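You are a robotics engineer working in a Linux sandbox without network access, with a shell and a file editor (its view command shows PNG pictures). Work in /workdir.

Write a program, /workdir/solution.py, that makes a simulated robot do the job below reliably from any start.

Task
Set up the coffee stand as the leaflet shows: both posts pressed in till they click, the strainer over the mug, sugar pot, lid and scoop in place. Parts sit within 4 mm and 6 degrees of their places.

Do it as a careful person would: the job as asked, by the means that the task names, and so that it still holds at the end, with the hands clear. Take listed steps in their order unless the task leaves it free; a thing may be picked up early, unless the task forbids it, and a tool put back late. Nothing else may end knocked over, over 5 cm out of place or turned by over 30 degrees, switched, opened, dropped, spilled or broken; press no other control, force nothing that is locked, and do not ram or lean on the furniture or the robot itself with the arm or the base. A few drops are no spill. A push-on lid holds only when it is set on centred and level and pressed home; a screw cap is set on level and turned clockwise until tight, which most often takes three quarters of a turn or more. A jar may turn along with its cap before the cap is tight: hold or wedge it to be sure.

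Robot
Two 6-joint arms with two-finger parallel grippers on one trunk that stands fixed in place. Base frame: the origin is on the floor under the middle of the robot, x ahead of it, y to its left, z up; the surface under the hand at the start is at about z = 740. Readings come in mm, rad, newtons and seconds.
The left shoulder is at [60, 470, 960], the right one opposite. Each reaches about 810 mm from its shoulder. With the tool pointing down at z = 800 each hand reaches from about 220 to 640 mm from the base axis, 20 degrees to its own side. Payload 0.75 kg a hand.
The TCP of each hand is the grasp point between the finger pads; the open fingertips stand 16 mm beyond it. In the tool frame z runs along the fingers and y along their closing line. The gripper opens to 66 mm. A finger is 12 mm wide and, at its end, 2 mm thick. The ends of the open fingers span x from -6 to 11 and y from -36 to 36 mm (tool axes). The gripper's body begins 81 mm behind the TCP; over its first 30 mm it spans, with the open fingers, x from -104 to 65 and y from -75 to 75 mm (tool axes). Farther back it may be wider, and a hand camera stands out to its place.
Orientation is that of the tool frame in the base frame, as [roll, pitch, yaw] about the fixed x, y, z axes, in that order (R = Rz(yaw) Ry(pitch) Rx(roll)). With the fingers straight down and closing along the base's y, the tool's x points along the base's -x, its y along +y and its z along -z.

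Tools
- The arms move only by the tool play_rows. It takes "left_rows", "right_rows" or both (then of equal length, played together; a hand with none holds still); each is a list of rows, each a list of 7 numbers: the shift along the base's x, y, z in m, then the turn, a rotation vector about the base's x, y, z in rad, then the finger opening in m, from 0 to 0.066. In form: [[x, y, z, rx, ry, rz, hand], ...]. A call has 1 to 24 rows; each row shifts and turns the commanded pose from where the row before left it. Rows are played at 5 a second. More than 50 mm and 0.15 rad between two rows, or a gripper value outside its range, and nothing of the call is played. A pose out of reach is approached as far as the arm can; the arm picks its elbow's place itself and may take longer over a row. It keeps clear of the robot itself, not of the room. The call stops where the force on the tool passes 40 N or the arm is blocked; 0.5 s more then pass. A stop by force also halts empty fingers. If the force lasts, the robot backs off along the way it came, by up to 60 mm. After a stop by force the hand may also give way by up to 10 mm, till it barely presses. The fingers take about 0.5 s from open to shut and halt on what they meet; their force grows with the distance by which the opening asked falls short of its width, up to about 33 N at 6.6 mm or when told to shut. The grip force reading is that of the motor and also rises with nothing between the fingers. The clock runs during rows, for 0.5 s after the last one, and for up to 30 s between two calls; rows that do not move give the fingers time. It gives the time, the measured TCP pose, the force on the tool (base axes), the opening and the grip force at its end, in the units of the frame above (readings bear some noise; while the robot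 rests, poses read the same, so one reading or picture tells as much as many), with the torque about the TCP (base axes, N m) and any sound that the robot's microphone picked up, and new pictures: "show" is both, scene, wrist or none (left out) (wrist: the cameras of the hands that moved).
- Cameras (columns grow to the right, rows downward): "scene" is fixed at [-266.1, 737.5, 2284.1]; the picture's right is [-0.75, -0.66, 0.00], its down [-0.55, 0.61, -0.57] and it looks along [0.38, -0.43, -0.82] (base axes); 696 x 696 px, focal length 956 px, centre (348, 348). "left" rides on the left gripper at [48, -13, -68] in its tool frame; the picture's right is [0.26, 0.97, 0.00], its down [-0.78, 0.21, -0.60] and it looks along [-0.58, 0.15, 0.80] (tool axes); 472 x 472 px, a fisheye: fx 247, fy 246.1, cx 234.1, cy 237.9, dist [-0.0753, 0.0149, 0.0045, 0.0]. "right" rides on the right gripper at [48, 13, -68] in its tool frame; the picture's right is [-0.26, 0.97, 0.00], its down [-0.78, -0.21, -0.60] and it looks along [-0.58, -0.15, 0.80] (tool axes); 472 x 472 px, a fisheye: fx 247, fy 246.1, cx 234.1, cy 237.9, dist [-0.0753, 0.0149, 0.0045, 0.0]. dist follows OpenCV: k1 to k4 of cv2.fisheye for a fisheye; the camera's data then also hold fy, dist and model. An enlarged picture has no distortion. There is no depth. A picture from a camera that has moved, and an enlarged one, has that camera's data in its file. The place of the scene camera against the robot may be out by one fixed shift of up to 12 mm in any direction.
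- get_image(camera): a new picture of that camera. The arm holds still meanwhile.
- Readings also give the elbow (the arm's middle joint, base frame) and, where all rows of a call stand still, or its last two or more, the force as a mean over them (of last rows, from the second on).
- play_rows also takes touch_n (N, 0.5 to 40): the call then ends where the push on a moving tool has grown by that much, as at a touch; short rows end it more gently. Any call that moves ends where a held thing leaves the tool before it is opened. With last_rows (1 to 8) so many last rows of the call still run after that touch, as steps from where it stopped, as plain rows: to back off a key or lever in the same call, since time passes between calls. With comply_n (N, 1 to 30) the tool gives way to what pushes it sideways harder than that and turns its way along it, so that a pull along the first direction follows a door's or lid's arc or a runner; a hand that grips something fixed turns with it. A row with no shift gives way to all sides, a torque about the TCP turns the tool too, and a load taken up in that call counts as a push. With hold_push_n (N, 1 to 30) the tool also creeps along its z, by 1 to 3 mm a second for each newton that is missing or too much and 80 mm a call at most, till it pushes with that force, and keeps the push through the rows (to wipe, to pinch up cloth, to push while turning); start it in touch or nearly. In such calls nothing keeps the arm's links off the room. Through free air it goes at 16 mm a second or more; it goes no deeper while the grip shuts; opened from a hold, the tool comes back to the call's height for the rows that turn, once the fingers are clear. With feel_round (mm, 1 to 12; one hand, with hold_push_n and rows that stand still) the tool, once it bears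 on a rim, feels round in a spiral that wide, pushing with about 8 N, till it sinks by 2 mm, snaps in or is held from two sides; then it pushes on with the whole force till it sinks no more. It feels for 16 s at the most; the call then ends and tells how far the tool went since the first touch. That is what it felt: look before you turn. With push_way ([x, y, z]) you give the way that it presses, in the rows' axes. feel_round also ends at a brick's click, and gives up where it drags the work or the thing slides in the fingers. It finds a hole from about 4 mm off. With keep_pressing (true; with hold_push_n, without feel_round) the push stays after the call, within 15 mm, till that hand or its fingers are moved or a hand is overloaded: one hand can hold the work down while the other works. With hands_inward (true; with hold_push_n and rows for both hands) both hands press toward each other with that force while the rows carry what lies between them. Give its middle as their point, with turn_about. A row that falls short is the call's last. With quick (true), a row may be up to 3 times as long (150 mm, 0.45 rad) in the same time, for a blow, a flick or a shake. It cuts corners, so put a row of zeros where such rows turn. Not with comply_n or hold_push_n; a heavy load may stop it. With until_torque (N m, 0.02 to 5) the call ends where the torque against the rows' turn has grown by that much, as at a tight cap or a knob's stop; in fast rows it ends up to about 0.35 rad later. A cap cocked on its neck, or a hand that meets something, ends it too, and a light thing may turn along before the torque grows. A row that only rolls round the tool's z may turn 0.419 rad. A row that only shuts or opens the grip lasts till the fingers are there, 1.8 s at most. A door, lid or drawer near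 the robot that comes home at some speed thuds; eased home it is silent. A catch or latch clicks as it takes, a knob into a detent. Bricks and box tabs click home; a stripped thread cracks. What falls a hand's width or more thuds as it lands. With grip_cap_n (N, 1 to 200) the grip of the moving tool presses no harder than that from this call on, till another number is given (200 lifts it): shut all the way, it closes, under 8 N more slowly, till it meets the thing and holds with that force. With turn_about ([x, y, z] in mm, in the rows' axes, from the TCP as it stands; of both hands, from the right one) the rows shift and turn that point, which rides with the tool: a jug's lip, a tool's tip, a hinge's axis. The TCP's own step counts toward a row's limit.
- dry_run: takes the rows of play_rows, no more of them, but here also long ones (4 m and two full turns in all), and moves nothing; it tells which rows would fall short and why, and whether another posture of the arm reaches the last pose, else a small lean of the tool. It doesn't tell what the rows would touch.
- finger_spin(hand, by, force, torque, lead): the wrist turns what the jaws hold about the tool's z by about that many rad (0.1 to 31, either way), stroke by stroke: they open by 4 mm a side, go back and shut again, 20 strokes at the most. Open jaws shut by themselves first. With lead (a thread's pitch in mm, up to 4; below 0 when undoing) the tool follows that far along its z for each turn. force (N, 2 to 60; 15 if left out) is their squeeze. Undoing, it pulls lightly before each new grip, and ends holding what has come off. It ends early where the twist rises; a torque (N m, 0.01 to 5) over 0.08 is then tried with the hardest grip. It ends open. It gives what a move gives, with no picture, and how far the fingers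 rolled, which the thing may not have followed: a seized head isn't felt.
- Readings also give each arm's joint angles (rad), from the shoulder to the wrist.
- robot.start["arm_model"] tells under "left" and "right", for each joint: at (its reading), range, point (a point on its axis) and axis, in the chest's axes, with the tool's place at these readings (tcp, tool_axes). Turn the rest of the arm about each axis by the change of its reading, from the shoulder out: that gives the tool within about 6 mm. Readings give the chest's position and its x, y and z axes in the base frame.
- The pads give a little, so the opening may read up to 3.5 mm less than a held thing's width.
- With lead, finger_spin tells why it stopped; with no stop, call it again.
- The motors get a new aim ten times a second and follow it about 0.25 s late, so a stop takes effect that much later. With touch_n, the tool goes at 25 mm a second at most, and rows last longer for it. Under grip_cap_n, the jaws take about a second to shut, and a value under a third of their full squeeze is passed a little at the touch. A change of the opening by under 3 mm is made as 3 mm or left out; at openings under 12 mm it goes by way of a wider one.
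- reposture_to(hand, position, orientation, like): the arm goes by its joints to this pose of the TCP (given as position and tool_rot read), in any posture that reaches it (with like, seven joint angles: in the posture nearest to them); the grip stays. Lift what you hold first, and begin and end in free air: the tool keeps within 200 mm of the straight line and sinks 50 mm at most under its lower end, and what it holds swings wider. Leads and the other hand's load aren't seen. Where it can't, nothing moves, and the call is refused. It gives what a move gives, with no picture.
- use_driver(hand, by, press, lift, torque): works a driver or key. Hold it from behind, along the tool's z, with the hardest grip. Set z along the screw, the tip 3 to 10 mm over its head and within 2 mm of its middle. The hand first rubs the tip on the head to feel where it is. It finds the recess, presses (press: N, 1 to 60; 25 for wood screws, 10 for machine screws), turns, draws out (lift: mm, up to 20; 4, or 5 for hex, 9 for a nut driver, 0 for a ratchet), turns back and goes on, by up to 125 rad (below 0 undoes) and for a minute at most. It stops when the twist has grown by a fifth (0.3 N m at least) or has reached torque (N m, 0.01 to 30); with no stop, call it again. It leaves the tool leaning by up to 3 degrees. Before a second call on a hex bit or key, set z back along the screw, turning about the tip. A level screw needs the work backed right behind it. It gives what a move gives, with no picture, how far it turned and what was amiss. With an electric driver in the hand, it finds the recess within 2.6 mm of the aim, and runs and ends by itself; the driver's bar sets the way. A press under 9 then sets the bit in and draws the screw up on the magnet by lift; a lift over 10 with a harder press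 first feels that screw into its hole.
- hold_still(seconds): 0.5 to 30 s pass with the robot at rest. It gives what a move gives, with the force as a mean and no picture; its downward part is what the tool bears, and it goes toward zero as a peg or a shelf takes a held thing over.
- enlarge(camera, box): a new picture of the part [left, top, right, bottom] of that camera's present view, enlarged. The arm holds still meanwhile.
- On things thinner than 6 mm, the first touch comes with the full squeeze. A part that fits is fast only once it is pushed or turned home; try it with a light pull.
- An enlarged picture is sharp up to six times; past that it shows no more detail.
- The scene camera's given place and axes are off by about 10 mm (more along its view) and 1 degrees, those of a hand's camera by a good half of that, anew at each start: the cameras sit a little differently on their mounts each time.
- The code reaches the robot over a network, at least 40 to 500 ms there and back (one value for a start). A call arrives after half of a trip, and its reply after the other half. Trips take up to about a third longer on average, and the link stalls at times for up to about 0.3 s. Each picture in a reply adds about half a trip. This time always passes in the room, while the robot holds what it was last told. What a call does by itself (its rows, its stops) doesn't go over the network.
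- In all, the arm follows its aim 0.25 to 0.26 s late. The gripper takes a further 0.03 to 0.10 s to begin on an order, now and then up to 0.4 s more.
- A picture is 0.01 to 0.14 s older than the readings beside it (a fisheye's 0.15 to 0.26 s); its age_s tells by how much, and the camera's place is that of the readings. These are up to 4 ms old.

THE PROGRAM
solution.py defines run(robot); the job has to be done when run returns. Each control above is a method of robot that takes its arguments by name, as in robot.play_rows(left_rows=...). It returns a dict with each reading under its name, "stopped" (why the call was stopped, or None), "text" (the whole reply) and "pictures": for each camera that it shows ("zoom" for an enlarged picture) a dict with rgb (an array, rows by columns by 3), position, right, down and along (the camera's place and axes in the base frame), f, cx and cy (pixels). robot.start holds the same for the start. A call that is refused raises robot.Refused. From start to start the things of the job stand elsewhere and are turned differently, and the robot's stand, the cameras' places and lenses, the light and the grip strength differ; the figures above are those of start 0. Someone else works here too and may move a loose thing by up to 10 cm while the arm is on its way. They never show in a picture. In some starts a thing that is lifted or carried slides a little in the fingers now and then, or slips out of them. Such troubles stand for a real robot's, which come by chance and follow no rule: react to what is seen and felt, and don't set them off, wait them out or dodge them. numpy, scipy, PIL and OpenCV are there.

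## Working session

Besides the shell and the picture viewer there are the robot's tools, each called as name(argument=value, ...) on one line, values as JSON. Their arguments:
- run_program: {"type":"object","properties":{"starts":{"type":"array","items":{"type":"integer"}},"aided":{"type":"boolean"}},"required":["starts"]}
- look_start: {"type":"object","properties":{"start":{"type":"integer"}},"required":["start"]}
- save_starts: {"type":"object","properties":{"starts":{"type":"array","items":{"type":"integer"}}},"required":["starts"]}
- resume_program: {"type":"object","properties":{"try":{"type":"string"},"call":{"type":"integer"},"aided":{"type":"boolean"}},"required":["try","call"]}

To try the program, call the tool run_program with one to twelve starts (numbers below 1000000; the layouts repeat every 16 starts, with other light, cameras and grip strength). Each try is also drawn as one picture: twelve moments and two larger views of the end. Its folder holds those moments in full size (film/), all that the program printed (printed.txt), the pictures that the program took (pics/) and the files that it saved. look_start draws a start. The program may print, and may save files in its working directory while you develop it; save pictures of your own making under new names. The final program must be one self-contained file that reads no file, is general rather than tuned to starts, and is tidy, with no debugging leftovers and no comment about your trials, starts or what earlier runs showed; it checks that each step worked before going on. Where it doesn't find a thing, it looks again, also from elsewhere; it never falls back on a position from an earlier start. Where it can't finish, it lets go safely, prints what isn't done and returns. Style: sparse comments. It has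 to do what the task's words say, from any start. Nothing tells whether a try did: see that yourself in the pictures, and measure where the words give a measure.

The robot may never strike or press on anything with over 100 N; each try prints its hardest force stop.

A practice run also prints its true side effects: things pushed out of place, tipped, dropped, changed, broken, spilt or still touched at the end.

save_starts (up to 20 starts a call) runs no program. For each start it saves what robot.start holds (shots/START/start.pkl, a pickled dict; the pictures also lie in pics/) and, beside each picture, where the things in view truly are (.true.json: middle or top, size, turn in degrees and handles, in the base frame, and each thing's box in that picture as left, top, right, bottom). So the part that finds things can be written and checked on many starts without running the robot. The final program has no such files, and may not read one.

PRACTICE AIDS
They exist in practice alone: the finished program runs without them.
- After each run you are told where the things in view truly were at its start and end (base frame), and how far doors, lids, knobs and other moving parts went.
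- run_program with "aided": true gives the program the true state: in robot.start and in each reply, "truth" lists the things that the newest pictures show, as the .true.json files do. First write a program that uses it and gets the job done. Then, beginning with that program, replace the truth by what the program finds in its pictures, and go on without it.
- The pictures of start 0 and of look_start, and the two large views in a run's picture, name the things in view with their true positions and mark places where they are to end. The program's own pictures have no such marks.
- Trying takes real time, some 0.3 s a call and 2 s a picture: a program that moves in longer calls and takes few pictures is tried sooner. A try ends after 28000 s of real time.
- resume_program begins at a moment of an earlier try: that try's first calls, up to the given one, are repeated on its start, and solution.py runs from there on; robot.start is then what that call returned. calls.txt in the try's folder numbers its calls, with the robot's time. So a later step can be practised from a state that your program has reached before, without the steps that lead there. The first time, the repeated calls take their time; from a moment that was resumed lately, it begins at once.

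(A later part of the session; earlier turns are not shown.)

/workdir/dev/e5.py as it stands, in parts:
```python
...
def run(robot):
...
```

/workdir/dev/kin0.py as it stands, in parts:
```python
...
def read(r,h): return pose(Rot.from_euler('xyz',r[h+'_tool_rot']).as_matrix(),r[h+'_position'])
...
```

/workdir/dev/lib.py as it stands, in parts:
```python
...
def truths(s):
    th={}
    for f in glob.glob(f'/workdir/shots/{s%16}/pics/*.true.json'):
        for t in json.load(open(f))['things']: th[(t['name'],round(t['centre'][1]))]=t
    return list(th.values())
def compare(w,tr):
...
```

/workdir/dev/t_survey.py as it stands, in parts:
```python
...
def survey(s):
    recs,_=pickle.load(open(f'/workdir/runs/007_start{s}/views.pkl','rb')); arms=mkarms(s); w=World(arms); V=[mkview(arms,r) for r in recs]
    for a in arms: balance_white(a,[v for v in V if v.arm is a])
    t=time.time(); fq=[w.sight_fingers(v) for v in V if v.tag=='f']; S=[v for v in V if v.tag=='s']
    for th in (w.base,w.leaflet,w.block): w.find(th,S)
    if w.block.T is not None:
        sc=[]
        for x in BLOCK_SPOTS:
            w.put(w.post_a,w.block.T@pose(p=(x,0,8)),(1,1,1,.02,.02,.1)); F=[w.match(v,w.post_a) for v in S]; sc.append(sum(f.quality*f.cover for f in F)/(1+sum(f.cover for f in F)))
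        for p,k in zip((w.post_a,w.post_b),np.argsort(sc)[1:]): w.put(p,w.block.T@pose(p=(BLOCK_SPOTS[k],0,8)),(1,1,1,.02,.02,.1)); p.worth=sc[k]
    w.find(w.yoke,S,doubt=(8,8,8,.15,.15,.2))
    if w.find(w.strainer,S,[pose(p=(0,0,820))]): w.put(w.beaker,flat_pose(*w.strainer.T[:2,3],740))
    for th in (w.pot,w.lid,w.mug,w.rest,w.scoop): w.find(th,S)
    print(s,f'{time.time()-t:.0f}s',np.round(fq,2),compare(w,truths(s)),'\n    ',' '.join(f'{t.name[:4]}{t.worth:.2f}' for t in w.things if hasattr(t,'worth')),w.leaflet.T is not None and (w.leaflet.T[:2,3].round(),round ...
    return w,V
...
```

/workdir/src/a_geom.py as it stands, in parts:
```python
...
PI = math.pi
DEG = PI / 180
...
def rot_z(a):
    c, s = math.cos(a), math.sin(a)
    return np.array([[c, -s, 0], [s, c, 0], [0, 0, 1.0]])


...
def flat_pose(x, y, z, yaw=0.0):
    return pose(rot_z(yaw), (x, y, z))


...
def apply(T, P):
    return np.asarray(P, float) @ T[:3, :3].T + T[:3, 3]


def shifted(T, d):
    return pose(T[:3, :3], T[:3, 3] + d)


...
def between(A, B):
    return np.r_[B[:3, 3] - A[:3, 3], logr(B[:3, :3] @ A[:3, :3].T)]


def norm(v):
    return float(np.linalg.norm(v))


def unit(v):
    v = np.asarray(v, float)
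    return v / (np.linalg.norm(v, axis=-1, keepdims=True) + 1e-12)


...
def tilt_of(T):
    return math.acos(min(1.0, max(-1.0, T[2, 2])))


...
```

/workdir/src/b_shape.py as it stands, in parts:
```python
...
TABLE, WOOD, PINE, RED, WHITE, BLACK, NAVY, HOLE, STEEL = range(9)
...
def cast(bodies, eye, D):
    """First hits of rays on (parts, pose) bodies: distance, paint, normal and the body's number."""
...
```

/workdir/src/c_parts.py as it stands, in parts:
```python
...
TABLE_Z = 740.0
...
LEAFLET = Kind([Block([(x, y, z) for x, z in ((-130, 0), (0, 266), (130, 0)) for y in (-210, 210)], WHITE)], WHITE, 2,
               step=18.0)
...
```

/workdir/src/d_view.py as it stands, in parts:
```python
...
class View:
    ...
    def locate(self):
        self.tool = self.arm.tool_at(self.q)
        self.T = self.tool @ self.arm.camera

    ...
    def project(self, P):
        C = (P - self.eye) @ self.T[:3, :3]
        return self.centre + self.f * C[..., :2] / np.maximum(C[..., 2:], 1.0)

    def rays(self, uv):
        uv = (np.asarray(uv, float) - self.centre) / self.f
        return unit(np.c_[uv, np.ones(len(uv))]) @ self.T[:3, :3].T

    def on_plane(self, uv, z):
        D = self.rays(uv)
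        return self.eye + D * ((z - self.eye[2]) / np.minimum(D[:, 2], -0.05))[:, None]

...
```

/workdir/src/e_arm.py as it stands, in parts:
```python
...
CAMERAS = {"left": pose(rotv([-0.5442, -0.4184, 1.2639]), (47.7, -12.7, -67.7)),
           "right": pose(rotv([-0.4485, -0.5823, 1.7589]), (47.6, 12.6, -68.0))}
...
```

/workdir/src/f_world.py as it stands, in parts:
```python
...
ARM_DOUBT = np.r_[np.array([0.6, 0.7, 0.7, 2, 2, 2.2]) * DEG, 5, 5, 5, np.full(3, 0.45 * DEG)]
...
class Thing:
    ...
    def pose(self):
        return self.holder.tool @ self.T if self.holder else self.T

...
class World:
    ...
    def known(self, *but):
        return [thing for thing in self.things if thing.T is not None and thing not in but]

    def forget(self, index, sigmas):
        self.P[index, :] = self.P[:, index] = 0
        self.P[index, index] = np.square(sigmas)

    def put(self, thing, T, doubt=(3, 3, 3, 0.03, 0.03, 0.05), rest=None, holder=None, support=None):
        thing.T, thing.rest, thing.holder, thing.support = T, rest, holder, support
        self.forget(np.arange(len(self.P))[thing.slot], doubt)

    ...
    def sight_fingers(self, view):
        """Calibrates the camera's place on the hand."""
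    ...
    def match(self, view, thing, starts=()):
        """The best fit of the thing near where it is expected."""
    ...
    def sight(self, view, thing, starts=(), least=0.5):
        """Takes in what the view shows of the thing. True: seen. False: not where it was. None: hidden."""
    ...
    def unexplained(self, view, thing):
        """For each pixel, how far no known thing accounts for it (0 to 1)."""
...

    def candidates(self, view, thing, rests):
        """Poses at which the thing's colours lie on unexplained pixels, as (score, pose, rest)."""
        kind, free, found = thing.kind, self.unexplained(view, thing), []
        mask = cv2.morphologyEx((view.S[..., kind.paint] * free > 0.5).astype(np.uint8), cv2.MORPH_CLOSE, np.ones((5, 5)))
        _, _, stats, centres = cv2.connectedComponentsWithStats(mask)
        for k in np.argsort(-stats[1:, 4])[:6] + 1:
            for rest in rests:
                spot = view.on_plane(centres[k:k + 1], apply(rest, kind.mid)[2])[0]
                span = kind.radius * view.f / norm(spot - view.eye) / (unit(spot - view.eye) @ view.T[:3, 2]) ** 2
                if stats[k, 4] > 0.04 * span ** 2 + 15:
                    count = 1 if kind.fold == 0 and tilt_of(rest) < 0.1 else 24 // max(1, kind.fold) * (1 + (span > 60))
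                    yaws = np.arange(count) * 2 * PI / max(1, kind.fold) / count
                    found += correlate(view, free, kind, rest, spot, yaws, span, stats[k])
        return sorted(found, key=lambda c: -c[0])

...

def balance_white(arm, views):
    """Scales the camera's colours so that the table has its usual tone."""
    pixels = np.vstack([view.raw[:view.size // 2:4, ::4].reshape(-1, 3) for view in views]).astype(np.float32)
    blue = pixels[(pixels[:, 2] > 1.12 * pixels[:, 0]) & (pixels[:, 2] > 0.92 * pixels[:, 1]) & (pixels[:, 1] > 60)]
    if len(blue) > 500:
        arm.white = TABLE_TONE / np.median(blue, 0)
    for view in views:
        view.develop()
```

```bash
cd /workdir && python3 - <<'E'
s=open('src/f_world.py').read()
a=s.index('    def candidates('); b=s.index('def balance_white')
s=s[:a]+'''    def candidates(self, view, thing, rests, near):
        """Poses at which the thing's colours lie on unexplained pixels, as (score, pose, rest)."""
        kind, free, found = thing.kind, self.unexplained(view, thing), []
        mask = cv2.morphologyEx((view.S[..., kind.paint] * free > 0.5).astype(np.uint8), cv2.MORPH_CLOSE, np.ones((5, 5)))
        _, _, stats, centres = cv2.connectedComponentsWithStats(mask)
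        for k, rest in itertools.product(np.argsort(-stats[1:, 4])[:5] + 1, rests):
            spot = view.on_plane(centres[k:k + 1], apply(rest, kind.mid)[2])[0]
            span = kind.radius * view.f / norm(spot - view.eye) / (unit(spot - view.eye) @ view.T[:3, 2]) ** 2
            if 0.03 * span ** 2 + 15 < stats[k, 4] < 25 * span ** 2 and (near is None or norm((spot - near)[:2]) < 200):
                count = 1 if kind.fold == 0 and tilt_of(rest) < 0.1 else 24 // max(1, kind.fold)
                yaws = np.arange(count) * 2 * PI / max(1, kind.fold) / count
                found += correlate(view, free, kind, rest, spot, yaws, span, stats[k])
        return sorted(found, key=lambda c: -c[0])

    def find(self, thing, views, rests=None, near=None, doubt=(8, 8, 1, 0.01, 0.01, 0.2), least=1.0):
        """Searches the views for the thing and, where it is found, takes it into the filter."""
        before, best = (thing.T, thing.rest, thing.holder, thing.support, self.P.copy()), (least, None)
        for view in views:
            tried = []
            for score, T, rest in self.candidates(view, thing, rests or thing.kind.rests, near):
                if score + 0.95 < best[0] or len(tried) == 3:
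                    break
                if all((np.abs(between(T, U)) > [12, 12, 12, 0.5, 0.5, 0.5]).any() for U in tried):
                    tried.append(T)
                    self.put(thing, T, doubt, rest if doubt[2] <= 1 else None)
                    fit = self.match(view, thing)
                    best = max(best, (score + fit.quality * min(1.0, fit.cover / 30), (fit.T, thing.rest, view)),
                               key=lambda b: b[0])
            if best[0] > 1.62:
                break
        if best[1]:
            T, rest, first = best[1]
            self.put(thing, T, (40, 40, *doubt[2:]), rest)
            if self.sight(first, thing, [T], 0.35):
                thing.worth = best[0]
                for view in views:
                    if view is not first:
                        self.sight(view, thing)
                return True
        thing.T, thing.rest, thing.holder, thing.support, self.P = before
        return False

    def find_leaflet(self, views):
        """Tries the tent card's white face at all places along the back of the table."""
        u, v = (a.ravel() for a in np.meshgrid(np.linspace(-0.08, 1.08, 12), np.linspace(-1.08, 1.08, 22)))
        face = np.c_[130 * (u - 1), 210 * v, TABLE_Z + 266 * u]
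        sign = np.where((u > 0) & (u < 1) & (np.abs(v) < 1), 1.0, -3.0)
        shifts = np.array(list(itertools.product(range(740, 1000, 15), range(-400, 500, 25), [0])))
        yaws = np.arange(-40, 41, 4) * DEG
        score = np.zeros((len(yaws), len(shifts)))
        for view in views:
            view.locate()
            white = cv2.dilate(view.S[..., WHITE], np.ones((3, 3), np.uint8))
            value = (white - 0.35) * (view.S[..., BLACK] < 0.5)
            for k, yaw in enumerate(yaws):
                uv = view.project(face @ rot_z(yaw).T + shifts[:, None])
                ij = np.clip(uv.astype(int), 0, view.size - 1)
                score[k] += (value[ij[..., 1], ij[..., 0]] * view.inside(uv)) @ sign
        k, n = np.unravel_index(score.argmax(), score.shape)
        self.leaflet.worth = score.max()
        if score.max() > 25:
            self.put(self.leaflet, flat_pose(*shifts[n, :2], TABLE_Z, yaws[k]), rest=LEAFLET.rests[0])
        return self.leaflet.T is not None


def correlate(view, free, kind, rest, spot, yaws, span, blob):
    """Slides the kind's picture, at each yaw, over a blob and gives the best place for each."""
    cell = max(1.0, span / 18)
    half, home = 23, view.project(spot)
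    reach = int(min(22, max(blob[2:4]) / 2 / cell * 0.6 + 6 + 10 * (blob[4] < 0.3 * span ** 2)))
    grid = np.arange(-half - reach, half + reach + 1) * cell
    uv = home + np.stack(np.meshgrid(grid, grid), -1)
    ij = np.clip(uv.astype(int), 0, view.size - 1)
    valid = (free[ij[..., 1], ij[..., 0]] * view.inside(uv, 0)).astype(np.float32)
    S = view.S[ij[..., 1], ij[..., 0]]
    D, found = view.rays(uv[reach:-reach, reach:-reach].reshape(-1, 2)), []

    def total(image, mask):
        return cv2.filter2D(image, -1, mask.astype(np.float32))[half:-half, half:-half]

    for yaw in yaws:
        T = pose(rot_z(yaw) @ rest[:3, :3])
        T[:3, 3] = spot - T[:3, :3] @ kind.mid
        _, paint, _, owner = cast([(kind.shape, T)], view.eye, D)
        paint = np.where(owner == 0, paint, -1).reshape(2 * half + 1, -1)
        inside = (paint >= 0).astype(np.uint8)
        if inside.sum() < 10:
            continue
        ring = cv2.dilate(inside, np.ones((5, 5), np.uint8)) - inside
        score = sum(total((1.6 * S[..., p] - 0.6) * valid, paint == p) for p in set(paint[paint >= 0]))
        score = score / (0.3 * inside.sum() + 0.7 * total(valid, inside)) - total(S[..., kind.paint] * valid, ring) / ring.sum()
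        _, best, _, corner = cv2.minMaxLoc(score)
        there = view.on_plane([home + (np.array(corner) - reach) * cell], spot[2])[0]
        found.append((best, shifted(T, there - spot), rest))
    return found


'''+s[b:]
open('src/f_world.py','w').write(s)
s=open('dev/t_survey.py').read()
s=s.replace("for th in (w.base,w.leaflet,w.block): w.find(th,S)","w.find(w.base,S); w.find_leaflet(S); w.find(w.block,S)")
s=s.replace("    print(s,f'{time","""    e1=compare(w,truths(s))
    w.forget(np.arange(24),np.r_[ARM_DOUBT,ARM_DOUBT])
    for th in w.known(): w.put(th,th.T,(20,20,5,.1,.1,.1),th.rest)
    for v in V:
        if v.tag=='f': w.sight_fingers(v)
    for v in S:
        for th in w.known(w.leaflet,w.beaker): w.sight(v,th,[th.T])
    print(e1)
    print(s,f'{time""")
open('dev/t_survey.py','w').write(s)
E
cat > /tmp/p.py <<'E'
import cProfile,pstats
__name__='x'; exec(open('/workdir/dev/t_survey.py').read())
t=time.time(); a=np.random.rand(90,90).astype('f'); k=np.ones((47,47),'f')
for i in range(100): cv2.filter2D(a,-1,k)
print(time.time()-t); t=time.time()
for i in range(100): cv2.matchTemplate(a,k,cv2.TM_CCORR)
print(time.time()-t)
cProfile.run('w,V=survey(8)','/tmp/prof'); pstats.Stats('/tmp/prof').sort_stats('cumtime').print_stats(14)
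for a in w.arms: print(a.offsets/DEG,between(CAMERAS[a.side],a.camera)*[1,1,1,57,57,57])
E
python3 /tmp/p.py | cut -c1-200 | grep -v '^$'
```

```text
0.5111966133117676
0.3261220455169678
base 8.0!! yoke 8.2!! post_a 10.2!! post_b 10.4!! strain 9.0!! beaker 9.5!! pot 9.7!! lid 8.1!! mug 8.5@2!! scoop 9.6!!
8 68s [0.93 0.95 0.96 0.94] base 8.0!! yoke 8.3!! post_a 9.3!! post_b 9.5!! strain 9.0!! beaker 9.5!! pot 9.6!! lid 7.9!! mug 9.0@2!! scoop 9.4!! 
     base1.73 leaf390.29 bloc1.52 yoke1.40 post0.94 post0.94 stra1.60 pot1.67 lid1.63 mug1.29 rest1.15 scoo1.74 (array([890., -50.]), -4)
Fri Dec 25 15:07:28 2026    /tmp/prof
         5904980 function calls (5891502 primitive calls) in 69.469 seconds
   Ordered by: cumulative time
   List reduced from 452 to 14 due to restriction <14>
   ncalls  tottime  percall  cumtime  percall filename:lineno(function)
        1    0.000    0.000   69.469   69.469 {built-in method builtins.exec}
        1    0.000    0.000   69.468   69.468 <string>:1(<module>)
        1    0.002    0.002   69.468   69.468 <string>:2(survey)
        9    0.003    0.000   60.363    6.707 /workdir/src/f_world.py:187(find)
       54    0.047    0.001   54.076    1.001 /workdir/src/f_world.py:173(candidates)
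      129    0.662    0.005   52.712    0.409 /workdir/src/f_world.py:238(correlate)
     9286    0.159    0.000   46.764    0.005 /workdir/src/f_world.py:250(total)
     9286   46.547    0.005   46.547    0.005 {filter2D}
     2397    0.162    0.000   23.353    0.010 {built-in method builtins.sum}
     6895    0.253    0.000   23.191    0.003 /workdir/src/f_world.py:262(<genexpr>)
      234    0.009    0.000   10.075    0.043 /workdir/src/f_world.py:126(match)
      439    0.226    0.001    9.610    0.022 /workdir/src/d_view.py:199(refine)
     3657    1.651    0.000    7.025    0.002 /workdir/src/b_shape.py:142(cast)
      160    0.003    0.000    5.960    0.037 /workdir/src/f_world.py:139(sight)
[ 0.17 -0.04 -0.07 -0.99 -2.16 -2.  ] [-2.56 -1.61 -2.36  0.36  0.27 -0.26]
[ 0.29  0.24 -0.32 -0.85 -1.97  0.31] [ -1.61   0.25 -10.61  -0.1    0.59  -0.05]
```

```bash
cd /workdir; ls; ls src dev runs; wc -l src/* dev/*; cat src/a_geom.py src/b_shape.py
```

```text
dev
dev_old
pics
runs
shots
solution.py
src
src_old
start0
dev:
base.py
bundle.py
e1.py
e2.py
e3.py
e4.py
e5.py
fing.py
fitshape.py
kin0.py
lib.py
mont.py
rect.py
shapes0.py
t_survey.py

runs:
002_start6
003_start1
004_start15
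004_start4
004_start9
005_start4
005_start9
006_start25
006_start9
007_start0
007_start10
007_start11
007_start12
007_start13
007_start15
007_start2
007_start3
007_start5
007_start6
007_start7
007_start8

src:
a_geom.py
b_shape.py
c_parts.py
d_view.py
e_arm.py
f_world.py
   98 src/a_geom.py
  179 src/b_shape.py
   91 src/c_parts.py
  216 src/d_view.py
  185 src/e_arm.py
  277 src/f_world.py
   40 dev/base.py
   26 dev/bundle.py
   23 dev/e1.py
   36 dev/e2.py
   29 dev/e3.py
   40 dev/e4.py
   21 dev/e5.py
   30 dev/fing.py
   17 dev/fitshape.py
   81 dev/kin0.py
   38 dev/lib.py
   12 dev/mont.py
    6 dev/rect.py
   35 dev/shapes0.py
   27 dev/t_survey.py
 1507 total
"""Sets up the coffee stand: plans each move on a model of the table, guides it by the hand cameras."""
import functools
import itertools
import math

import cv2
import numpy as np
from scipy import ndimage
from scipy.spatial import ConvexHull
from scipy.spatial.transform import Rotation

PI = math.pi
DEG = PI / 180
X, Y, Z = np.eye(3)
DOWN = np.diag([-1.0, 1.0, -1.0])


# ---------------------------------------------------------------- poses

def rotv(v):
    return cv2.Rodrigues(np.asarray(v, float))[0]


def logr(R):
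    return Rotation.from_matrix(R).as_rotvec()


def rot_z(a):
    c, s = math.cos(a), math.sin(a)
    return np.array([[c, -s, 0], [s, c, 0], [0, 0, 1.0]])


def rot_y(a):
    c, s = math.cos(a), math.sin(a)
    return np.array([[c, 0, s], [0, 1.0, 0], [-s, 0, c]])


def pose(R=None, p=(0, 0, 0)):
    T = np.eye(4)
    if R is not None:
        T[:3, :3] = R
    T[:3, 3] = p
    return T


def flat_pose(x, y, z, yaw=0.0):
    return pose(rot_z(yaw), (x, y, z))


def inv(T):
    return pose(T[:3, :3].T, -T[:3, :3].T @ T[:3, 3])


def apply(T, P):
    return np.asarray(P, float) @ T[:3, :3].T + T[:3, 3]


def shifted(T, d):
    return pose(T[:3, :3], T[:3, 3] + d)


def nudged(T, x):
    """T moved by x[:3] and turned by x[3:] about its own origin, both in world axes."""
    return pose(rotv(x[3:]) @ T[:3, :3], T[:3, 3] + x[:3])


def between(A, B):
    return np.r_[B[:3, 3] - A[:3, 3], logr(B[:3, :3] @ A[:3, :3].T)]


def norm(v):
    return float(np.linalg.norm(v))


def unit(v):
    v = np.asarray(v, float)
    return v / (np.linalg.norm(v, axis=-1, keepdims=True) + 1e-12)


def wrap(a):
    return (a + PI) % (2 * PI) - PI


def yaw_of(T):
    return math.atan2(T[1, 0] - T[0, 1], T[0, 0] + T[1, 1])


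def tilt_of(T):
    return math.acos(min(1.0, max(-1.0, T[2, 2])))


def turn_between(a, b):
    c = np.cross(a, b)
    if norm(c) < 1e-9 and np.dot(a, b) < 0:
        return rotv(PI * unit(np.cross(a, [0.6, 0.8, 0.01])))
    return rotv(unit(c) * math.atan2(norm(c), np.dot(a, b)))


# ---------------------------------------------------------------- shapes

TABLE, WOOD, PINE, RED, WHITE, BLACK, NAVY, HOLE, STEEL = range(9)


class Lathe:
    """A body of revolution about z; the profile runs with the material on its left."""

    def __init__(self, profile, paint, at=None, solid=True, plain=()):
        self.prof = np.array(profile, float)
        self.at = np.eye(4) if at is None else at
        self.solid, self.plain = solid, plain
        self.paint = np.broadcast_to(paint, len(profile) - 1)
        self.a, self.d = self.prof[:-1], np.diff(self.prof, axis=0)
        self.len2 = (self.d ** 2).sum(1)
        n = unit(self.d[:, ::-1] * [1, -1])
        n[np.abs(n[:, 0]) < 1e-4, 0] = 1e-4
        self.n, self.c = n, (n * self.a).sum(1)
        lo, hi = self.prof[:, 1].min(), self.prof[:, 1].max()
        self.mid = np.array([0, 0, (lo + hi) / 2])
        self.radius = math.hypot(self.prof[:, 0].max(), (hi - lo) / 2)

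    def hit(self, o, D):
        nr, nz = self.n.T
        e = self.c - nz * o[2]
        A = np.outer(D[:, 0] ** 2 + D[:, 1] ** 2, nr ** 2) - np.outer(D[:, 2] ** 2, nz ** 2) + 1e-15
        B = np.outer(D[:, :2] @ o[:2], nr ** 2) + np.outer(D[:, 2], e * nz)
        disc = B * B - A * (nr ** 2 * (o[:2] @ o[:2]) - e * e)
        root = np.sqrt(np.maximum(disc, 0))
        t = np.stack([(-B - root) / A, (-B + root) / A])
        z = o[2] + t * D[:, 2:]
        r = np.hypot(o[0] + t * D[:, :1], o[1] + t * D[:, 1:2])
        u = ((r - self.a[:, 0]) * self.d[:, 0] + (z - self.a[:, 1]) * self.d[:, 1]) / self.len2
        ok = (disc >= 0) & (t > 1) & (u >= 0) & (u <= 1) & (np.abs(nr * r + nz * z - self.c) < 0.05)
        t = np.where(ok, t, np.inf).min(0)
        k = t.argmin(1)
        t = t[np.arange(len(D)), k]
        out = unit(o[:2] + np.minimum(t, 1e4)[:, None] * D[:, :2])
        return t, self.paint[k], np.c_[out * nr[k, None], nz[k]]

    def edges(self, eye, step):
        P, W = [], []
        for i, (r, z) in enumerate(self.prof):
            inner = 0 < i < len(self.n)
            if r < 0.5 or i in self.plain or (inner and self.n[i - 1] @ self.n[i] > 0.97
                                              and self.paint[i - 1] == self.paint[i]):
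                continue
            a = np.linspace(0, 2 * PI, max(12, int(2 * PI * r / step)), endpoint=False)
            P.append(np.c_[r * np.cos(a), r * np.sin(a), z + 0 * a])
            W.append(np.c_[-np.sin(a), np.cos(a), 0 * a])
        far, way = math.hypot(eye[0], eye[1]) + 1e-9, math.atan2(eye[1], eye[0])
        for a, d, n, c in zip(self.a, self.d, self.n, self.c):
            cos = (c - n[1] * eye[2]) / (n[0] * far)
            if n[0] > 0.05 and abs(cos) < 1:
                count = max(1, int(norm(d) / step + 0.5))
                line = a + np.outer((np.arange(count) + 0.5) / count, d)
                for phi in (way - math.acos(cos), way + math.acos(cos)):
                    spread = np.array([[math.cos(phi), math.sin(phi), 0], [0, 0, 1]])
                    P.append(line @ spread)
                    W.append(np.tile(unit(d) @ spread, (count, 1)))
        return P, W

    def surface(self, step):
        rings = [a + d * u for a, d in zip(self.a, self.d) for u in np.arange(0, 1, 1 / math.ceil(norm(d) / step))]
        turns = [np.linspace(0, 2 * PI, int(2 * PI * r / step) + 3, endpoint=False) for r, _ in rings]
        return np.vstack([np.c_[r * np.cos(a), r * np.sin(a), z + 0 * a] for (r, z), a in zip(rings, turns)])

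    def distance(self, P):
        q = np.c_[np.hypot(P[:, 0], P[:, 1]), P[:, 2]][:, None] - self.a
        u = np.clip((q * self.d).sum(2) / self.len2, 0, 1)
        gap = np.sqrt(((q - u[..., None] * self.d) ** 2).sum(2).min(1))
        v = q[..., 1] / np.where(self.d[:, 1] == 0, 1e-12, self.d[:, 1])
        inside = ((v >= 0) & (v < 1) & (v * self.d[:, 0] > q[..., 0])).sum(1) % 2
        return np.where(inside, -gap, gap)


class Block:
    """A convex body, with round holes (x, y, r, floor z) sunk along its z."""

    def __init__(self, corners, paint, at=None, holes=(), solid=True):
        self.corners = np.array(corners, float)
        self.at = np.eye(4) if at is None else at
        self.paint, self.holes, self.solid = paint, holes, solid
        hull = ConvexHull(self.corners)
        eq = hull.equations
        self.planes = eq[np.unique(eq.round(5), axis=0, return_index=True)[1]]
        self.lines = sorted({tuple(sorted(np.delete(s, k))) for i, s in enumerate(hull.simplices) for k in range(3)
                             if eq[i, :3] @ eq[hull.neighbors[i, k], :3] < 0.9999})
        self.mid = (self.corners.min(0) + self.corners.max(0)) / 2
        self.radius = np.linalg.norm(self.corners - self.mid, axis=1).max()

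    def hit(self, o, D):
        slope = D @ self.planes[:, :3].T + 1e-12
        t = -(self.planes[:, :3] @ o + self.planes[:, 3]) / slope
        enter = np.where(slope < 0, t, -np.inf)
        k, near = enter.argmax(1), enter.max(1)
        ok = (near < np.where(slope > 0, t, np.inf).min(1)) & (near > 1)
        for x, y, r, _ in self.holes:
            ok &= np.hypot(o[0] + near * D[:, 0] - x, o[1] + near * D[:, 1] - y) > r
        return np.where(ok, near, np.inf), np.full(len(D), self.paint), self.planes[k, :3]

    def edges(self, eye, step):
        P, W = [], []
        for i, j in self.lines:
            a, d = self.corners[i], self.corners[j] - self.corners[i]
            count = max(1, int(norm(d) / step + 0.5))
            P.append(a + np.outer((np.arange(count) + 0.5) / count, d))
            W.append(np.tile(unit(d), (count, 1)))
        return P, W

    def surface(self, step):
        grid = np.arange(-self.radius, self.radius, step * 1.2)
        grid = np.stack(np.meshgrid(grid, grid, 0), -1).reshape(-1, 3)
        P = [self.corners] + self.edges(None, step)[0]
        for n, c in zip(self.planes[:, :3], self.planes[:, 3]):
            face = self.mid - n * (n @ self.mid + c) + grid @ turn_between(Z, n).T
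            P.append(face[self.distance(face) < 1e-3])
        return np.vstack(P)

    def distance(self, P):
        d = (P @ self.planes[:, :3].T + self.planes[:, 3]).max(1)
        for x, y, r, floor in self.holes:
            d = np.maximum(d, np.minimum(r - np.hypot(P[:, 0] - x, P[:, 1] - y), P[:, 2] - floor))
        return d


def box(x0, x1, y0, y1, z0, z1, paint, holes=()):
    parts = [Block(list(itertools.product((x0, x1), (y0, y1), (z0, z1))), paint, holes=holes)]
    for x, y, r, floor in holes:
        wall = [(r, z1), (r, max(floor, z0))] + [(0, floor)] * (floor > z0)
        deep = z1 - max(floor, z0) > r
        parts.append(Lathe(wall, HOLE if deep else paint, pose(p=(x, y, 0)), solid=False,
                           plain=(1,) * (deep and floor > z0)))
    return parts


def rod(a, b, r, paint, plain=(1, 2)):
    d = np.subtract(b, a)
    return Lathe([(0, 0), (r, 0), (r, norm(d)), (0, norm(d))], paint, pose(turn_between(Z, unit(d)), a), plain=plain)


def cast(bodies, eye, D):
    """First hits of rays on (parts, pose) bodies: distance, paint, normal and the body's number."""
    t = np.full(len(D), np.inf)
    paint, normal, owner = np.zeros(len(D), int), np.zeros((len(D), 3)), np.full(len(D), -1)
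    for number, (parts, T) in enumerate(bodies):
        for part in parts:
            F = T @ part.at
            mid = apply(F, part.mid) - eye
            near = np.flatnonzero(mid @ mid - np.maximum(D @ mid, 0) ** 2 < part.radius ** 2 + 1)
            if len(near):
                s, p, n = part.hit((eye - F[:3, 3]) @ F[:3, :3], D[near] @ F[:3, :3])
                first = s < t[near]
                k = near[first]
                t[k], paint[k], normal[k], owner[k] = s[first], p[first], n[first] @ F[:3, :3].T, number
    return t, paint, normal, owner


def edge_points(parts, eye, step):
    P, W = [], []
    for part in parts:
        p, w = part.edges(apply(inv(part.at), eye), step)
        if p:
            P.append(apply(part.at, np.vstack(p)))
            W.append(np.vstack(w) @ part.at[:3, :3].T)
    return np.vstack(P), np.vstack(W)


def distance(parts, T, P, within=1e9):
    d = np.full(len(P), float(within))
    for part in parts:
        if part.solid:
            L = apply(inv(T @ part.at), P)
            near = ((L - part.mid) ** 2).sum(1) < (part.radius + within) ** 2
            if near.any():
                d[near] = np.minimum(d[near], part.distance(L[near]))
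    return d
```

```bash
cd /workdir; cat src/c_parts.py src/d_view.py
```

```text
# ---------------------------------------------------------------- the parts

TABLE_Z = 740.0
BASE_TOP, RECESS, PEG, SCOOP_HOLE = 24.0, 6.0, 14.0, 14.0
MUG_SPOT, POT_SPOT, SCOOP_SPOT, POST_SPOTS = (-35, 0), (80, -18), (85, 36), ((-93, 0), (23, 0))
POT_TOP, LID_PLUG, SHOULDER, YOKE_TOP, BEAKER_TOP, BLOCK_TOP = 46.0, 5.5, 144.0, 12.0, 80.0, 22.0
BLOCK_SPOTS = (-60, 0, 60)


class Kind:
    """A shape with its main paint, its symmetry about z (0: round) and the ways in which it rests on the table."""

    def __init__(self, shape, paint, fold, rests=(np.eye(3),), step=5.0):
        self.shape, self.paint, self.fold = shape, paint, fold
        self.cloud = np.vstack([apply(part.at, part.surface(step)) for part in shape])
        self.mid = (self.cloud.min(0) + self.cloud.max(0)) / 2
        self.radius = np.linalg.norm(self.cloud - self.mid, axis=1).max()
        self.hull = self.cloud[ConvexHull(self.cloud).vertices]
        self.rests = [pose(R, (0, 0, TABLE_Z - (self.hull @ R[2]).min())) for R in rests]


def mug_shape():
    wall = [(0, 0), (26, 0), (27.4, 1.3), (27.4, 53.8), (28.1, 55), (27.3, 56), (25.7, 56), (24.9, 55), (25.9, 53.8),
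            (25.9, 3), (0, 3)]
    handle = [(0, -27.4, 17.5), (0, -44, 22.6), (0, -44, 43.2), (0, -39.3, 47.9), (0, -27.4, 47.9)]
    return ([Lathe(wall, [WHITE] * 3 + [NAVY, NAVY, WHITE, NAVY, NAVY, WHITE, WHITE])]
            + [rod(a, b, 2.7, NAVY) for a, b in zip(handle, handle[1:])])


def yoke_shape():
    ring = Lathe([(27.7, 0), (39, 0), (39, YOKE_TOP), (27.7, YOKE_TOP), (27.7, 0)], WOOD, plain=(4,))
    return ([ring] + box(33, 76, -16, 16, 0, YOKE_TOP, WOOD, [(58, 0, 5.9, -9)])
            + box(-76, -33, -16, 16, 0, YOKE_TOP, WOOD, [(-58, 0, 5.9, -9)]))


BASE = Kind(box(-118, 118, -56, 56, 0, BASE_TOP, WOOD,
                [(*MUG_SPOT, 28.7, BASE_TOP - RECESS), (*POT_SPOT, 25.3, BASE_TOP - RECESS),
                 (*SCOOP_SPOT, 6.5, BASE_TOP - SCOOP_HOLE)] + [(*s, 6.35, BASE_TOP - PEG) for s in POST_SPOTS]), WOOD, 1)
MUG = Kind(mug_shape(), WHITE, 1)
POT = Kind([Lathe([(0, 0), (24.5, 0), (24.5, POT_TOP), (22.4, POT_TOP), (22.4, 28.5), (0, 28.5)], [RED] * 4 + [WHITE])],
           RED, 0)
LID = Kind([Lathe([(0, 0), (21, 0), (21, LID_PLUG), (25, LID_PLUG), (25, 7.7), (7.9, 14.5), (7.9, 24), (6, 26), (0, 26)],
                  [RED] * 5 + [BLACK] * 3)], RED, 0, step=4.0)
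SCOOP = Kind([rod((0, 0, 0), (0, 0, 76), 6, PINE, ()),
              Lathe([(0, -6), (13.6, -1), (15, 6), (12.9, 6), (11, 0.2), (0, -4)], PINE, pose(rotv(X * PI / 2), (0, 0, 89)))],
             PINE, 1, [rotv(-X * PI / 2), rotv(X * PI / 2)], step=4.0)
POST = Kind([Lathe([(0, 0), (6, 0), (6, PEG), (11, PEG), (11, 21.8), (7.9, 25.9), (10.2, 32.7), (8.3, 39.7),
                    (8.8, SHOULDER), (4.9, SHOULDER), (4.9, 155), (3.3, 158), (0, 158)], WOOD)],
            WOOD, 0, [rotv(X * 91 * DEG)], step=4.0)
YOKE = Kind(yoke_shape(), WOOD, 2, step=4.0)
STRAINER = Kind([Lathe([(0, -60), (5, -59), (19, -25), (24, 0), (34, 0), (34, 1.6), (33.5, 2.6), (23.7, 2.6), (18, -25),
                        (0, -58)], PINE, plain=(1, 2, 8)), rod((0, -45, 6), (0, -81, 6), 5.7, WOOD, ())], PINE, 1, step=4.0)
BEAKER = Kind([Lathe([(0, 0), (32, 0), (32, BEAKER_TOP), (30, BEAKER_TOP), (30, 2), (0, 2)], STEEL)], STEEL, 0, step=7.0)
BLOCK = Kind(box(-90, 90, -30, 30, 0, BLOCK_TOP, PINE, [(x, 0, 6.8, 8) for x in BLOCK_SPOTS]), PINE, 2, step=7.0)
REST = Kind(box(-51, -39.4, -30, 30, 0, 12, PINE) + box(39.4, 51, -30, 30, 0, 12, PINE)
            + box(-39.4, 39.4, -8, 8, 0, 5.2, PINE), PINE, 2, step=4.0)
LEAFLET = Kind([Block([(x, y, z) for x, z in ((-130, 0), (0, 266), (130, 0)) for y in (-210, 210)], WHITE)], WHITE, 2,
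               step=18.0)
PLATFORM = Kind(box(120, 200, -640, 640, 760, 840, BLACK), BLACK, 2, step=18.0)

TIP, FINGER = 16.0, 97.0
HAND_BOXES = np.array([[[-42, -77, -135], [42, 77, -81]], [[-114, -34, -160], [30, 34, -81]],
                       [[28, -32, -100], [68, 32, -55]], [[-45, -50, -215], [45, 50, -135]]], float)


def finger_corners(opening, side, near, far):
    return [(x, side * (opening / 2 + y), TIP - d) for d in (near, far)
            for x in (7.9 + 0.214 * d, -2.2 - 0.342 * d) for y in (0.09 * d - 0.14, 0.82 + 0.406 * d)]


@functools.lru_cache(64)
def fingers(opening, near=0, far=FINGER):
    return [Block(finger_corners(opening, side, near, far), BLACK) for side in (1, -1)]


def finger_gap(P, opening):
    """About how far points, given in the tool frame, lie outside the fingers."""
    x, y, d = P[:, 0], np.abs(P[:, 1]) - opening / 2, TIP - P[:, 2]
    across = np.maximum(x - 7.9 - 0.214 * d, -2.2 - 0.342 * d - x) * 0.95
    through = np.maximum(0.09 * d - y, (y - 0.82 - 0.406 * d) * 0.93)
    return outside(np.stack([across, through, np.maximum(-d, d - FINGER)], -1))


def body_gap(P):
    return outside(np.maximum(HAND_BOXES[:, 0] - P[:, None], P[:, None] - HAND_BOXES[:, 1])).min(1)


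def outside(excess):
    return np.linalg.norm(np.maximum(excess, 0), axis=-1) + np.minimum(excess.max(-1), 0)
# ---------------------------------------------------------------- pictures

PAINT_TONES = np.array([[0, -0.21, 0.08], [-0.5, 0.42, -0.35], [-0.1, 0.17, -0.42], [-0.7, 1.1, -0.05], [0, 0, -0.04],
                        [-1.6, -0.04, 0], [-1.1, -0.25, 0.45], [-1.5, 0.3, -0.25], [-0.2, -0.17, 0.08]])


def step_up(x, lo, hi):
    return np.clip((x - lo) / (hi - lo), 0, 1)


def tones(rgb):
    """Log brightness, log red/green and log blue/green."""
    log = np.log(rgb + 8)
    return np.stack([np.log((rgb.mean(-1) + 8) / 170), log[..., 0] - log[..., 1], log[..., 2] - log[..., 1]], -1)


def paint_scores(rgb):
    """How well each colour suits each paint, from 0 to 1."""
    L, a, b = np.moveaxis(tones(rgb), -1, 0)
    warm = a - b
    yellow = step_up(-b - 0.25 * a, -0.02, 0.1)
    S = np.empty(L.shape + (9,), np.float32)
    S[..., TABLE] = step_up(-warm, -0.06, 0.08) * step_up(-b, -0.5, -0.35) * step_up(L, -1.7, -1.2)
    S[..., WOOD] = step_up(a, 0.03, 0.2) * np.maximum(yellow, step_up(-a, -0.4, -0.25)) * step_up(a + 0.55 * b, 0.0, 0.08)
    S[..., PINE] = step_up(-b, 0.05, 0.2) * step_up(a, -0.05, 0.04) * step_up(-a - 0.55 * b, -0.08, 0.02)
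    S[..., RED] = step_up(a, 0.1, 0.5) * (1 - yellow * step_up(-a, -1.1, -0.8))
    S[..., WHITE] = step_up(warm, -0.26, -0.12) * step_up(-warm, -0.4, -0.25) * step_up(L, -1.2, -0.8)
    S[..., BLACK] = step_up(-np.abs(warm), -0.45, -0.25) * step_up(-L, 0.55, 1.0)
    S[..., NAVY] = step_up(b, 0.17, 0.3) * step_up(-L, 0.2, 0.5)
    S[..., HOLE] = step_up(-L, 0.5, 1.0)
    S[..., STEEL] = 0.5
    return S


class View:
    """An enlarged picture from a hand camera, whose pose (x right, y down, z ahead) follows the calibration."""

    def __init__(self, picture, arm):
        self.arm, self.q, self.opening = arm, arm.q.copy(), arm.opening
        self.f, self.centre = picture["f"], np.array([picture["cx"], picture["cy"]])
        self.raw = picture["rgb"]
        self.size = len(self.raw)
        self.develop()
        self.locate()

    def develop(self):
        self.rgb = cv2.GaussianBlur(self.raw.astype(np.float32), (0, 0), 0.7) * np.float32(self.arm.white)
        self.S = paint_scores(self.rgb)

    def locate(self):
        self.tool = self.arm.tool_at(self.q)
        self.T = self.tool @ self.arm.camera

    @property
    def eye(self):
        return self.T[:3, 3]

    def project(self, P):
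        C = (P - self.eye) @ self.T[:3, :3]
        return self.centre + self.f * C[..., :2] / np.maximum(C[..., 2:], 1.0)

    def rays(self, uv):
        uv = (np.asarray(uv, float) - self.centre) / self.f
        return unit(np.c_[uv, np.ones(len(uv))]) @ self.T[:3, :3].T

    def on_plane(self, uv, z):
        D = self.rays(uv)
        return self.eye + D * ((z - self.eye[2]) / np.minimum(D[:, 2], -0.05))[:, None]

    def inside(self, uv, margin=2):
        return ((uv > margin) & (uv < self.size - margin)).all(-1)

    def sample(self, uv):
        uv = (uv - 0.5).astype(np.float32)
        return cv2.remap(self.rgb, uv[..., 0], uv[..., 1], cv2.INTER_LINEAR, borderMode=cv2.BORDER_REPLICATE)

    def score(self, uv, paint):
        ij = np.clip(uv.astype(int), 0, self.size - 1)
        return self.S[ij[..., 1], ij[..., 0], paint]


class Outline:
    """The edges of a body that a view should show, with the paint on either side of each."""

    def __init__(self, view, parts, T, others=(), pixels=6.0, margin=2):
        self.view = view
        local_eye = apply(inv(T), view.eye)
        gap = np.min([norm(local_eye - apply(p.at, p.mid)) for p in parts])
        L, W = edge_points(parts, local_eye, float(np.clip(pixels * gap / view.f, 0.8, 8)))
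        P = apply(T, L)
        uv = view.project(P)
        along = view.project(P + 0.1 * W @ T[:3, :3].T) - uv
        keep = view.inside(uv, margin) & ((P - view.eye) @ view.T[:3, 2] > 10)
        self.id = np.flatnonzero(keep)
        L, P, uv, n = L[keep], P[keep], uv[keep], unit(along[keep])[:, ::-1] * [1, -1]
        depth = np.linalg.norm(P - view.eye, axis=1)
        off = n * np.clip(0.3 * view.f / depth, 0.4, 1.2)[:, None]
        hits = cast([(parts, T)] + list(others), view.eye, view.rays(np.vstack([uv - off, uv + off])))
        t, paint, normal, owner = (h.reshape(2, len(P), *h.shape[1:]) for h in hits)
        t = np.minimum(t, 1e4)
        seen = ((owner == 0) & (np.abs(t - depth) < 4)).any(0) & (t > depth - 4).all(0)
        seen &= ~((owner > 0) & (t < depth - 1)).any(0)
        crease = np.abs((normal[0] * normal[1]).sum(1)) < 0.9
        jump = np.abs(t[0] - t[1]) > 4
        differ = paint[0] != paint[1]
        keep = seen & (differ | crease | jump)
        self.id, self.L, self.uv, self.n, self.paint = self.id[keep], L[keep], uv[keep], n[keep], paint[:, keep]
        self.own = owner[:, keep] == 0
        self.bold = differ[keep]
        self.weight = np.where(differ, 1.0, np.where(jump, 0.45, 0.25))[keep]

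    def __len__(self):
        return len(self.L)

    def search(self, reach):
        """The three likeliest edges across each point: their offsets in pixels and their strengths."""
        s = np.arange(-reach - 3, reach + 4.0)
        uv = self.uv[:, None] + self.n[:, None] * s[:, None]
        side = self.n[:, None, ::-1] * [1.3, -1.3]
        F = (self.view.sample(uv) + self.view.sample(uv + side) + self.view.sample(uv - side)) / 3
        G = F[:, 4:-2] - F[:, 2:-4]
        grey = G.mean(2)
        grad = np.sqrt(0.5 * grey ** 2 + 1.5 * ((G - grey[..., None]) ** 2).sum(2))
        change = tones(F[:, 5:-1]) - tones(F[:, 1:-5])
        expected = PAINT_TONES[self.paint[1]] - PAINT_TONES[self.paint[0]]
        cue = expected * np.where(np.isin(self.paint, (BLACK, HOLE, NAVY)).any(0)[:, None], 1, [0.1, 1, 1])
        agree = (change * unit(cue)[:, None]).sum(2)
        gate = np.where(self.bold[:, None], 0.1 + 0.9 * step_up(agree, -0.04, 0.08), 1)
        S = paint_scores(F)
        k = np.arange(len(self))
        first, second = S[k, :, self.paint[0]], S[k, :, self.paint[1]]
        for own, suits in zip(self.own, (np.maximum(first[:, :-6], first[:, 1:-5]),
                                         np.maximum(second[:, 6:], second[:, 5:-1]))):
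            gate = gate * np.where(own[:, None], 0.4 + 0.6 * suits, 0.6 + 0.4 * suits)
        mid, before, after = grad[:, 1:-1], grad[:, :-2], grad[:, 2:]
        peak = (mid >= before) & (mid > after) & self.view.inside(uv[:, 4:-4], 1)
        sharp = mid / (F[:, 4:-4].mean(2) + 30)
        power = peak * gate[:, 1:-1] * sharp ** 2 / (sharp ** 2 + 0.04 ** 2) * (0.6 + 0.4 * step_up(sharp, 0, 0.25))
        where = s[4:-4] + 0.5 * (before - after) / np.minimum(before - 2 * mid + after, -1e-6)
        best = np.argsort(-power, axis=1)[:, :3]
        self.found, self.power = where[k[:, None], best], power[k[:, None], best]

    def match(self, T, sigma):
        """Distance from each point of the body at T to its likeliest edge, and the trust in that edge."""
        now = ((self.view.project(apply(T, self.L)) - self.uv) * self.n).sum(1)
        miss = self.found - now[:, None]
        trust = self.power / (1 + (miss / sigma) ** 2) ** 2
        k = np.arange(len(self)), trust.argmax(1)
        return miss[k], trust[k] * self.weight

    def slopes(self, T):
        P = apply(T, self.L)
        C = (P - self.view.eye) @ self.view.T[:3, :3]
        g = np.c_[self.n, -(self.n * C[:, :2]).sum(1) / C[:, 2]] * self.view.f / C[:, 2:] @ self.view.T[:3, :3].T
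        return np.c_[g, np.cross(P - T[:3, 3], g)]

    def overlap(self, shifts, gap):
        """For each shift in the picture, how well the paints on both sides of the edges agree."""
        k = np.flatnonzero(self.bold)
        k = k[::len(k) // 150 + 1]
        if len(k) < 5:
            return np.zeros(len(shifts))
        total = 0
        for i, sign in ((0, -1), (1, 1)):
            uv = self.uv[k] + shifts[:, None]
            here = self.view.score(uv + sign * gap * self.n[k], self.paint[i, k])
            there = self.view.score(uv - sign * gap * self.n[k], self.paint[i, k])
            counts = np.where(self.own[i, k], 1.0, 0.4) * self.view.inside(uv)
            total = total + ((here - 0.6 * there) * counts).mean(1)
        return total / 1.4


class Fit:
    """A pose with its covariance; quality is the share of the outline found, cover the outline's length."""

    def __init__(self, T, cov=None, quality=0.0, cover=0.0):
        self.T, self.cov, self.quality, self.cover = T, cov, quality, cover


def slide(view, parts, T, others, reach, margin=2):
    """Moves the body across the picture, by up to reach mm, to where its colours agree best."""
    outline = Outline(view, parts, T, others, margin=margin)
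    if len(outline) < 8:
        return T, 0.0
    middle = apply(T, outline.L.mean(0))
    depth = (middle - view.eye) @ view.T[:3, 2]
    span = reach * view.f / depth
    best = np.zeros(2)
    for stride, count in ((max(span / 12, 1.5), 12), (max(span / 36, 1.0), 3)):
        grid = np.arange(-count, count + 1) * stride
        shifts = best + np.stack(np.meshgrid(grid, grid), -1).reshape(-1, 2)
        shifts = shifts[np.linalg.norm(shifts, axis=1) < span * 1.1 + 2]
        scores = outline.overlap(shifts, max(2.0, 0.8 * stride)) - 0.03 * (shifts ** 2).sum(1) / span ** 2
        best = shifts[scores.argmax()]
    ray = view.rays([view.project(middle) + best])[0]
    return shifted(T, view.eye + ray * norm(middle - view.eye) - middle), scores.max()


def refine(view, parts, T, prior, cov, others, reaches=(12, 7, 4)):
    """The pose whose outline lies best on the view's edges; the prior with its covariance holds it back."""
    stiff = np.linalg.inv(cov)
    for reach in reaches:
        outline = Outline(view, parts, T, others)
        if len(outline) < 6:
            return Fit(T)
        outline.search(reach)
        for sigma in np.geomspace(reach * 0.7, max(1.0, reach * 0.25), 6):
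            miss, trust = outline.match(T, sigma)
            J = outline.slopes(T)
            trust = trust * min(1.0, 150 / len(outline)) / (0.6 * sigma) ** 2
            info = stiff + J.T @ (J * trust[:, None])
            T = nudged(T, np.linalg.solve(info, stiff @ between(T, prior) + J.T @ (miss * trust)))
    miss, trust = outline.match(T, 2.0)
    weight = outline.weight ** 2
    found = np.minimum(trust / outline.weight / 0.45, 1) * (np.abs(miss) < 2)
    return Fit(T, np.linalg.inv(info), found @ weight / weight.sum(), weight.sum())
```

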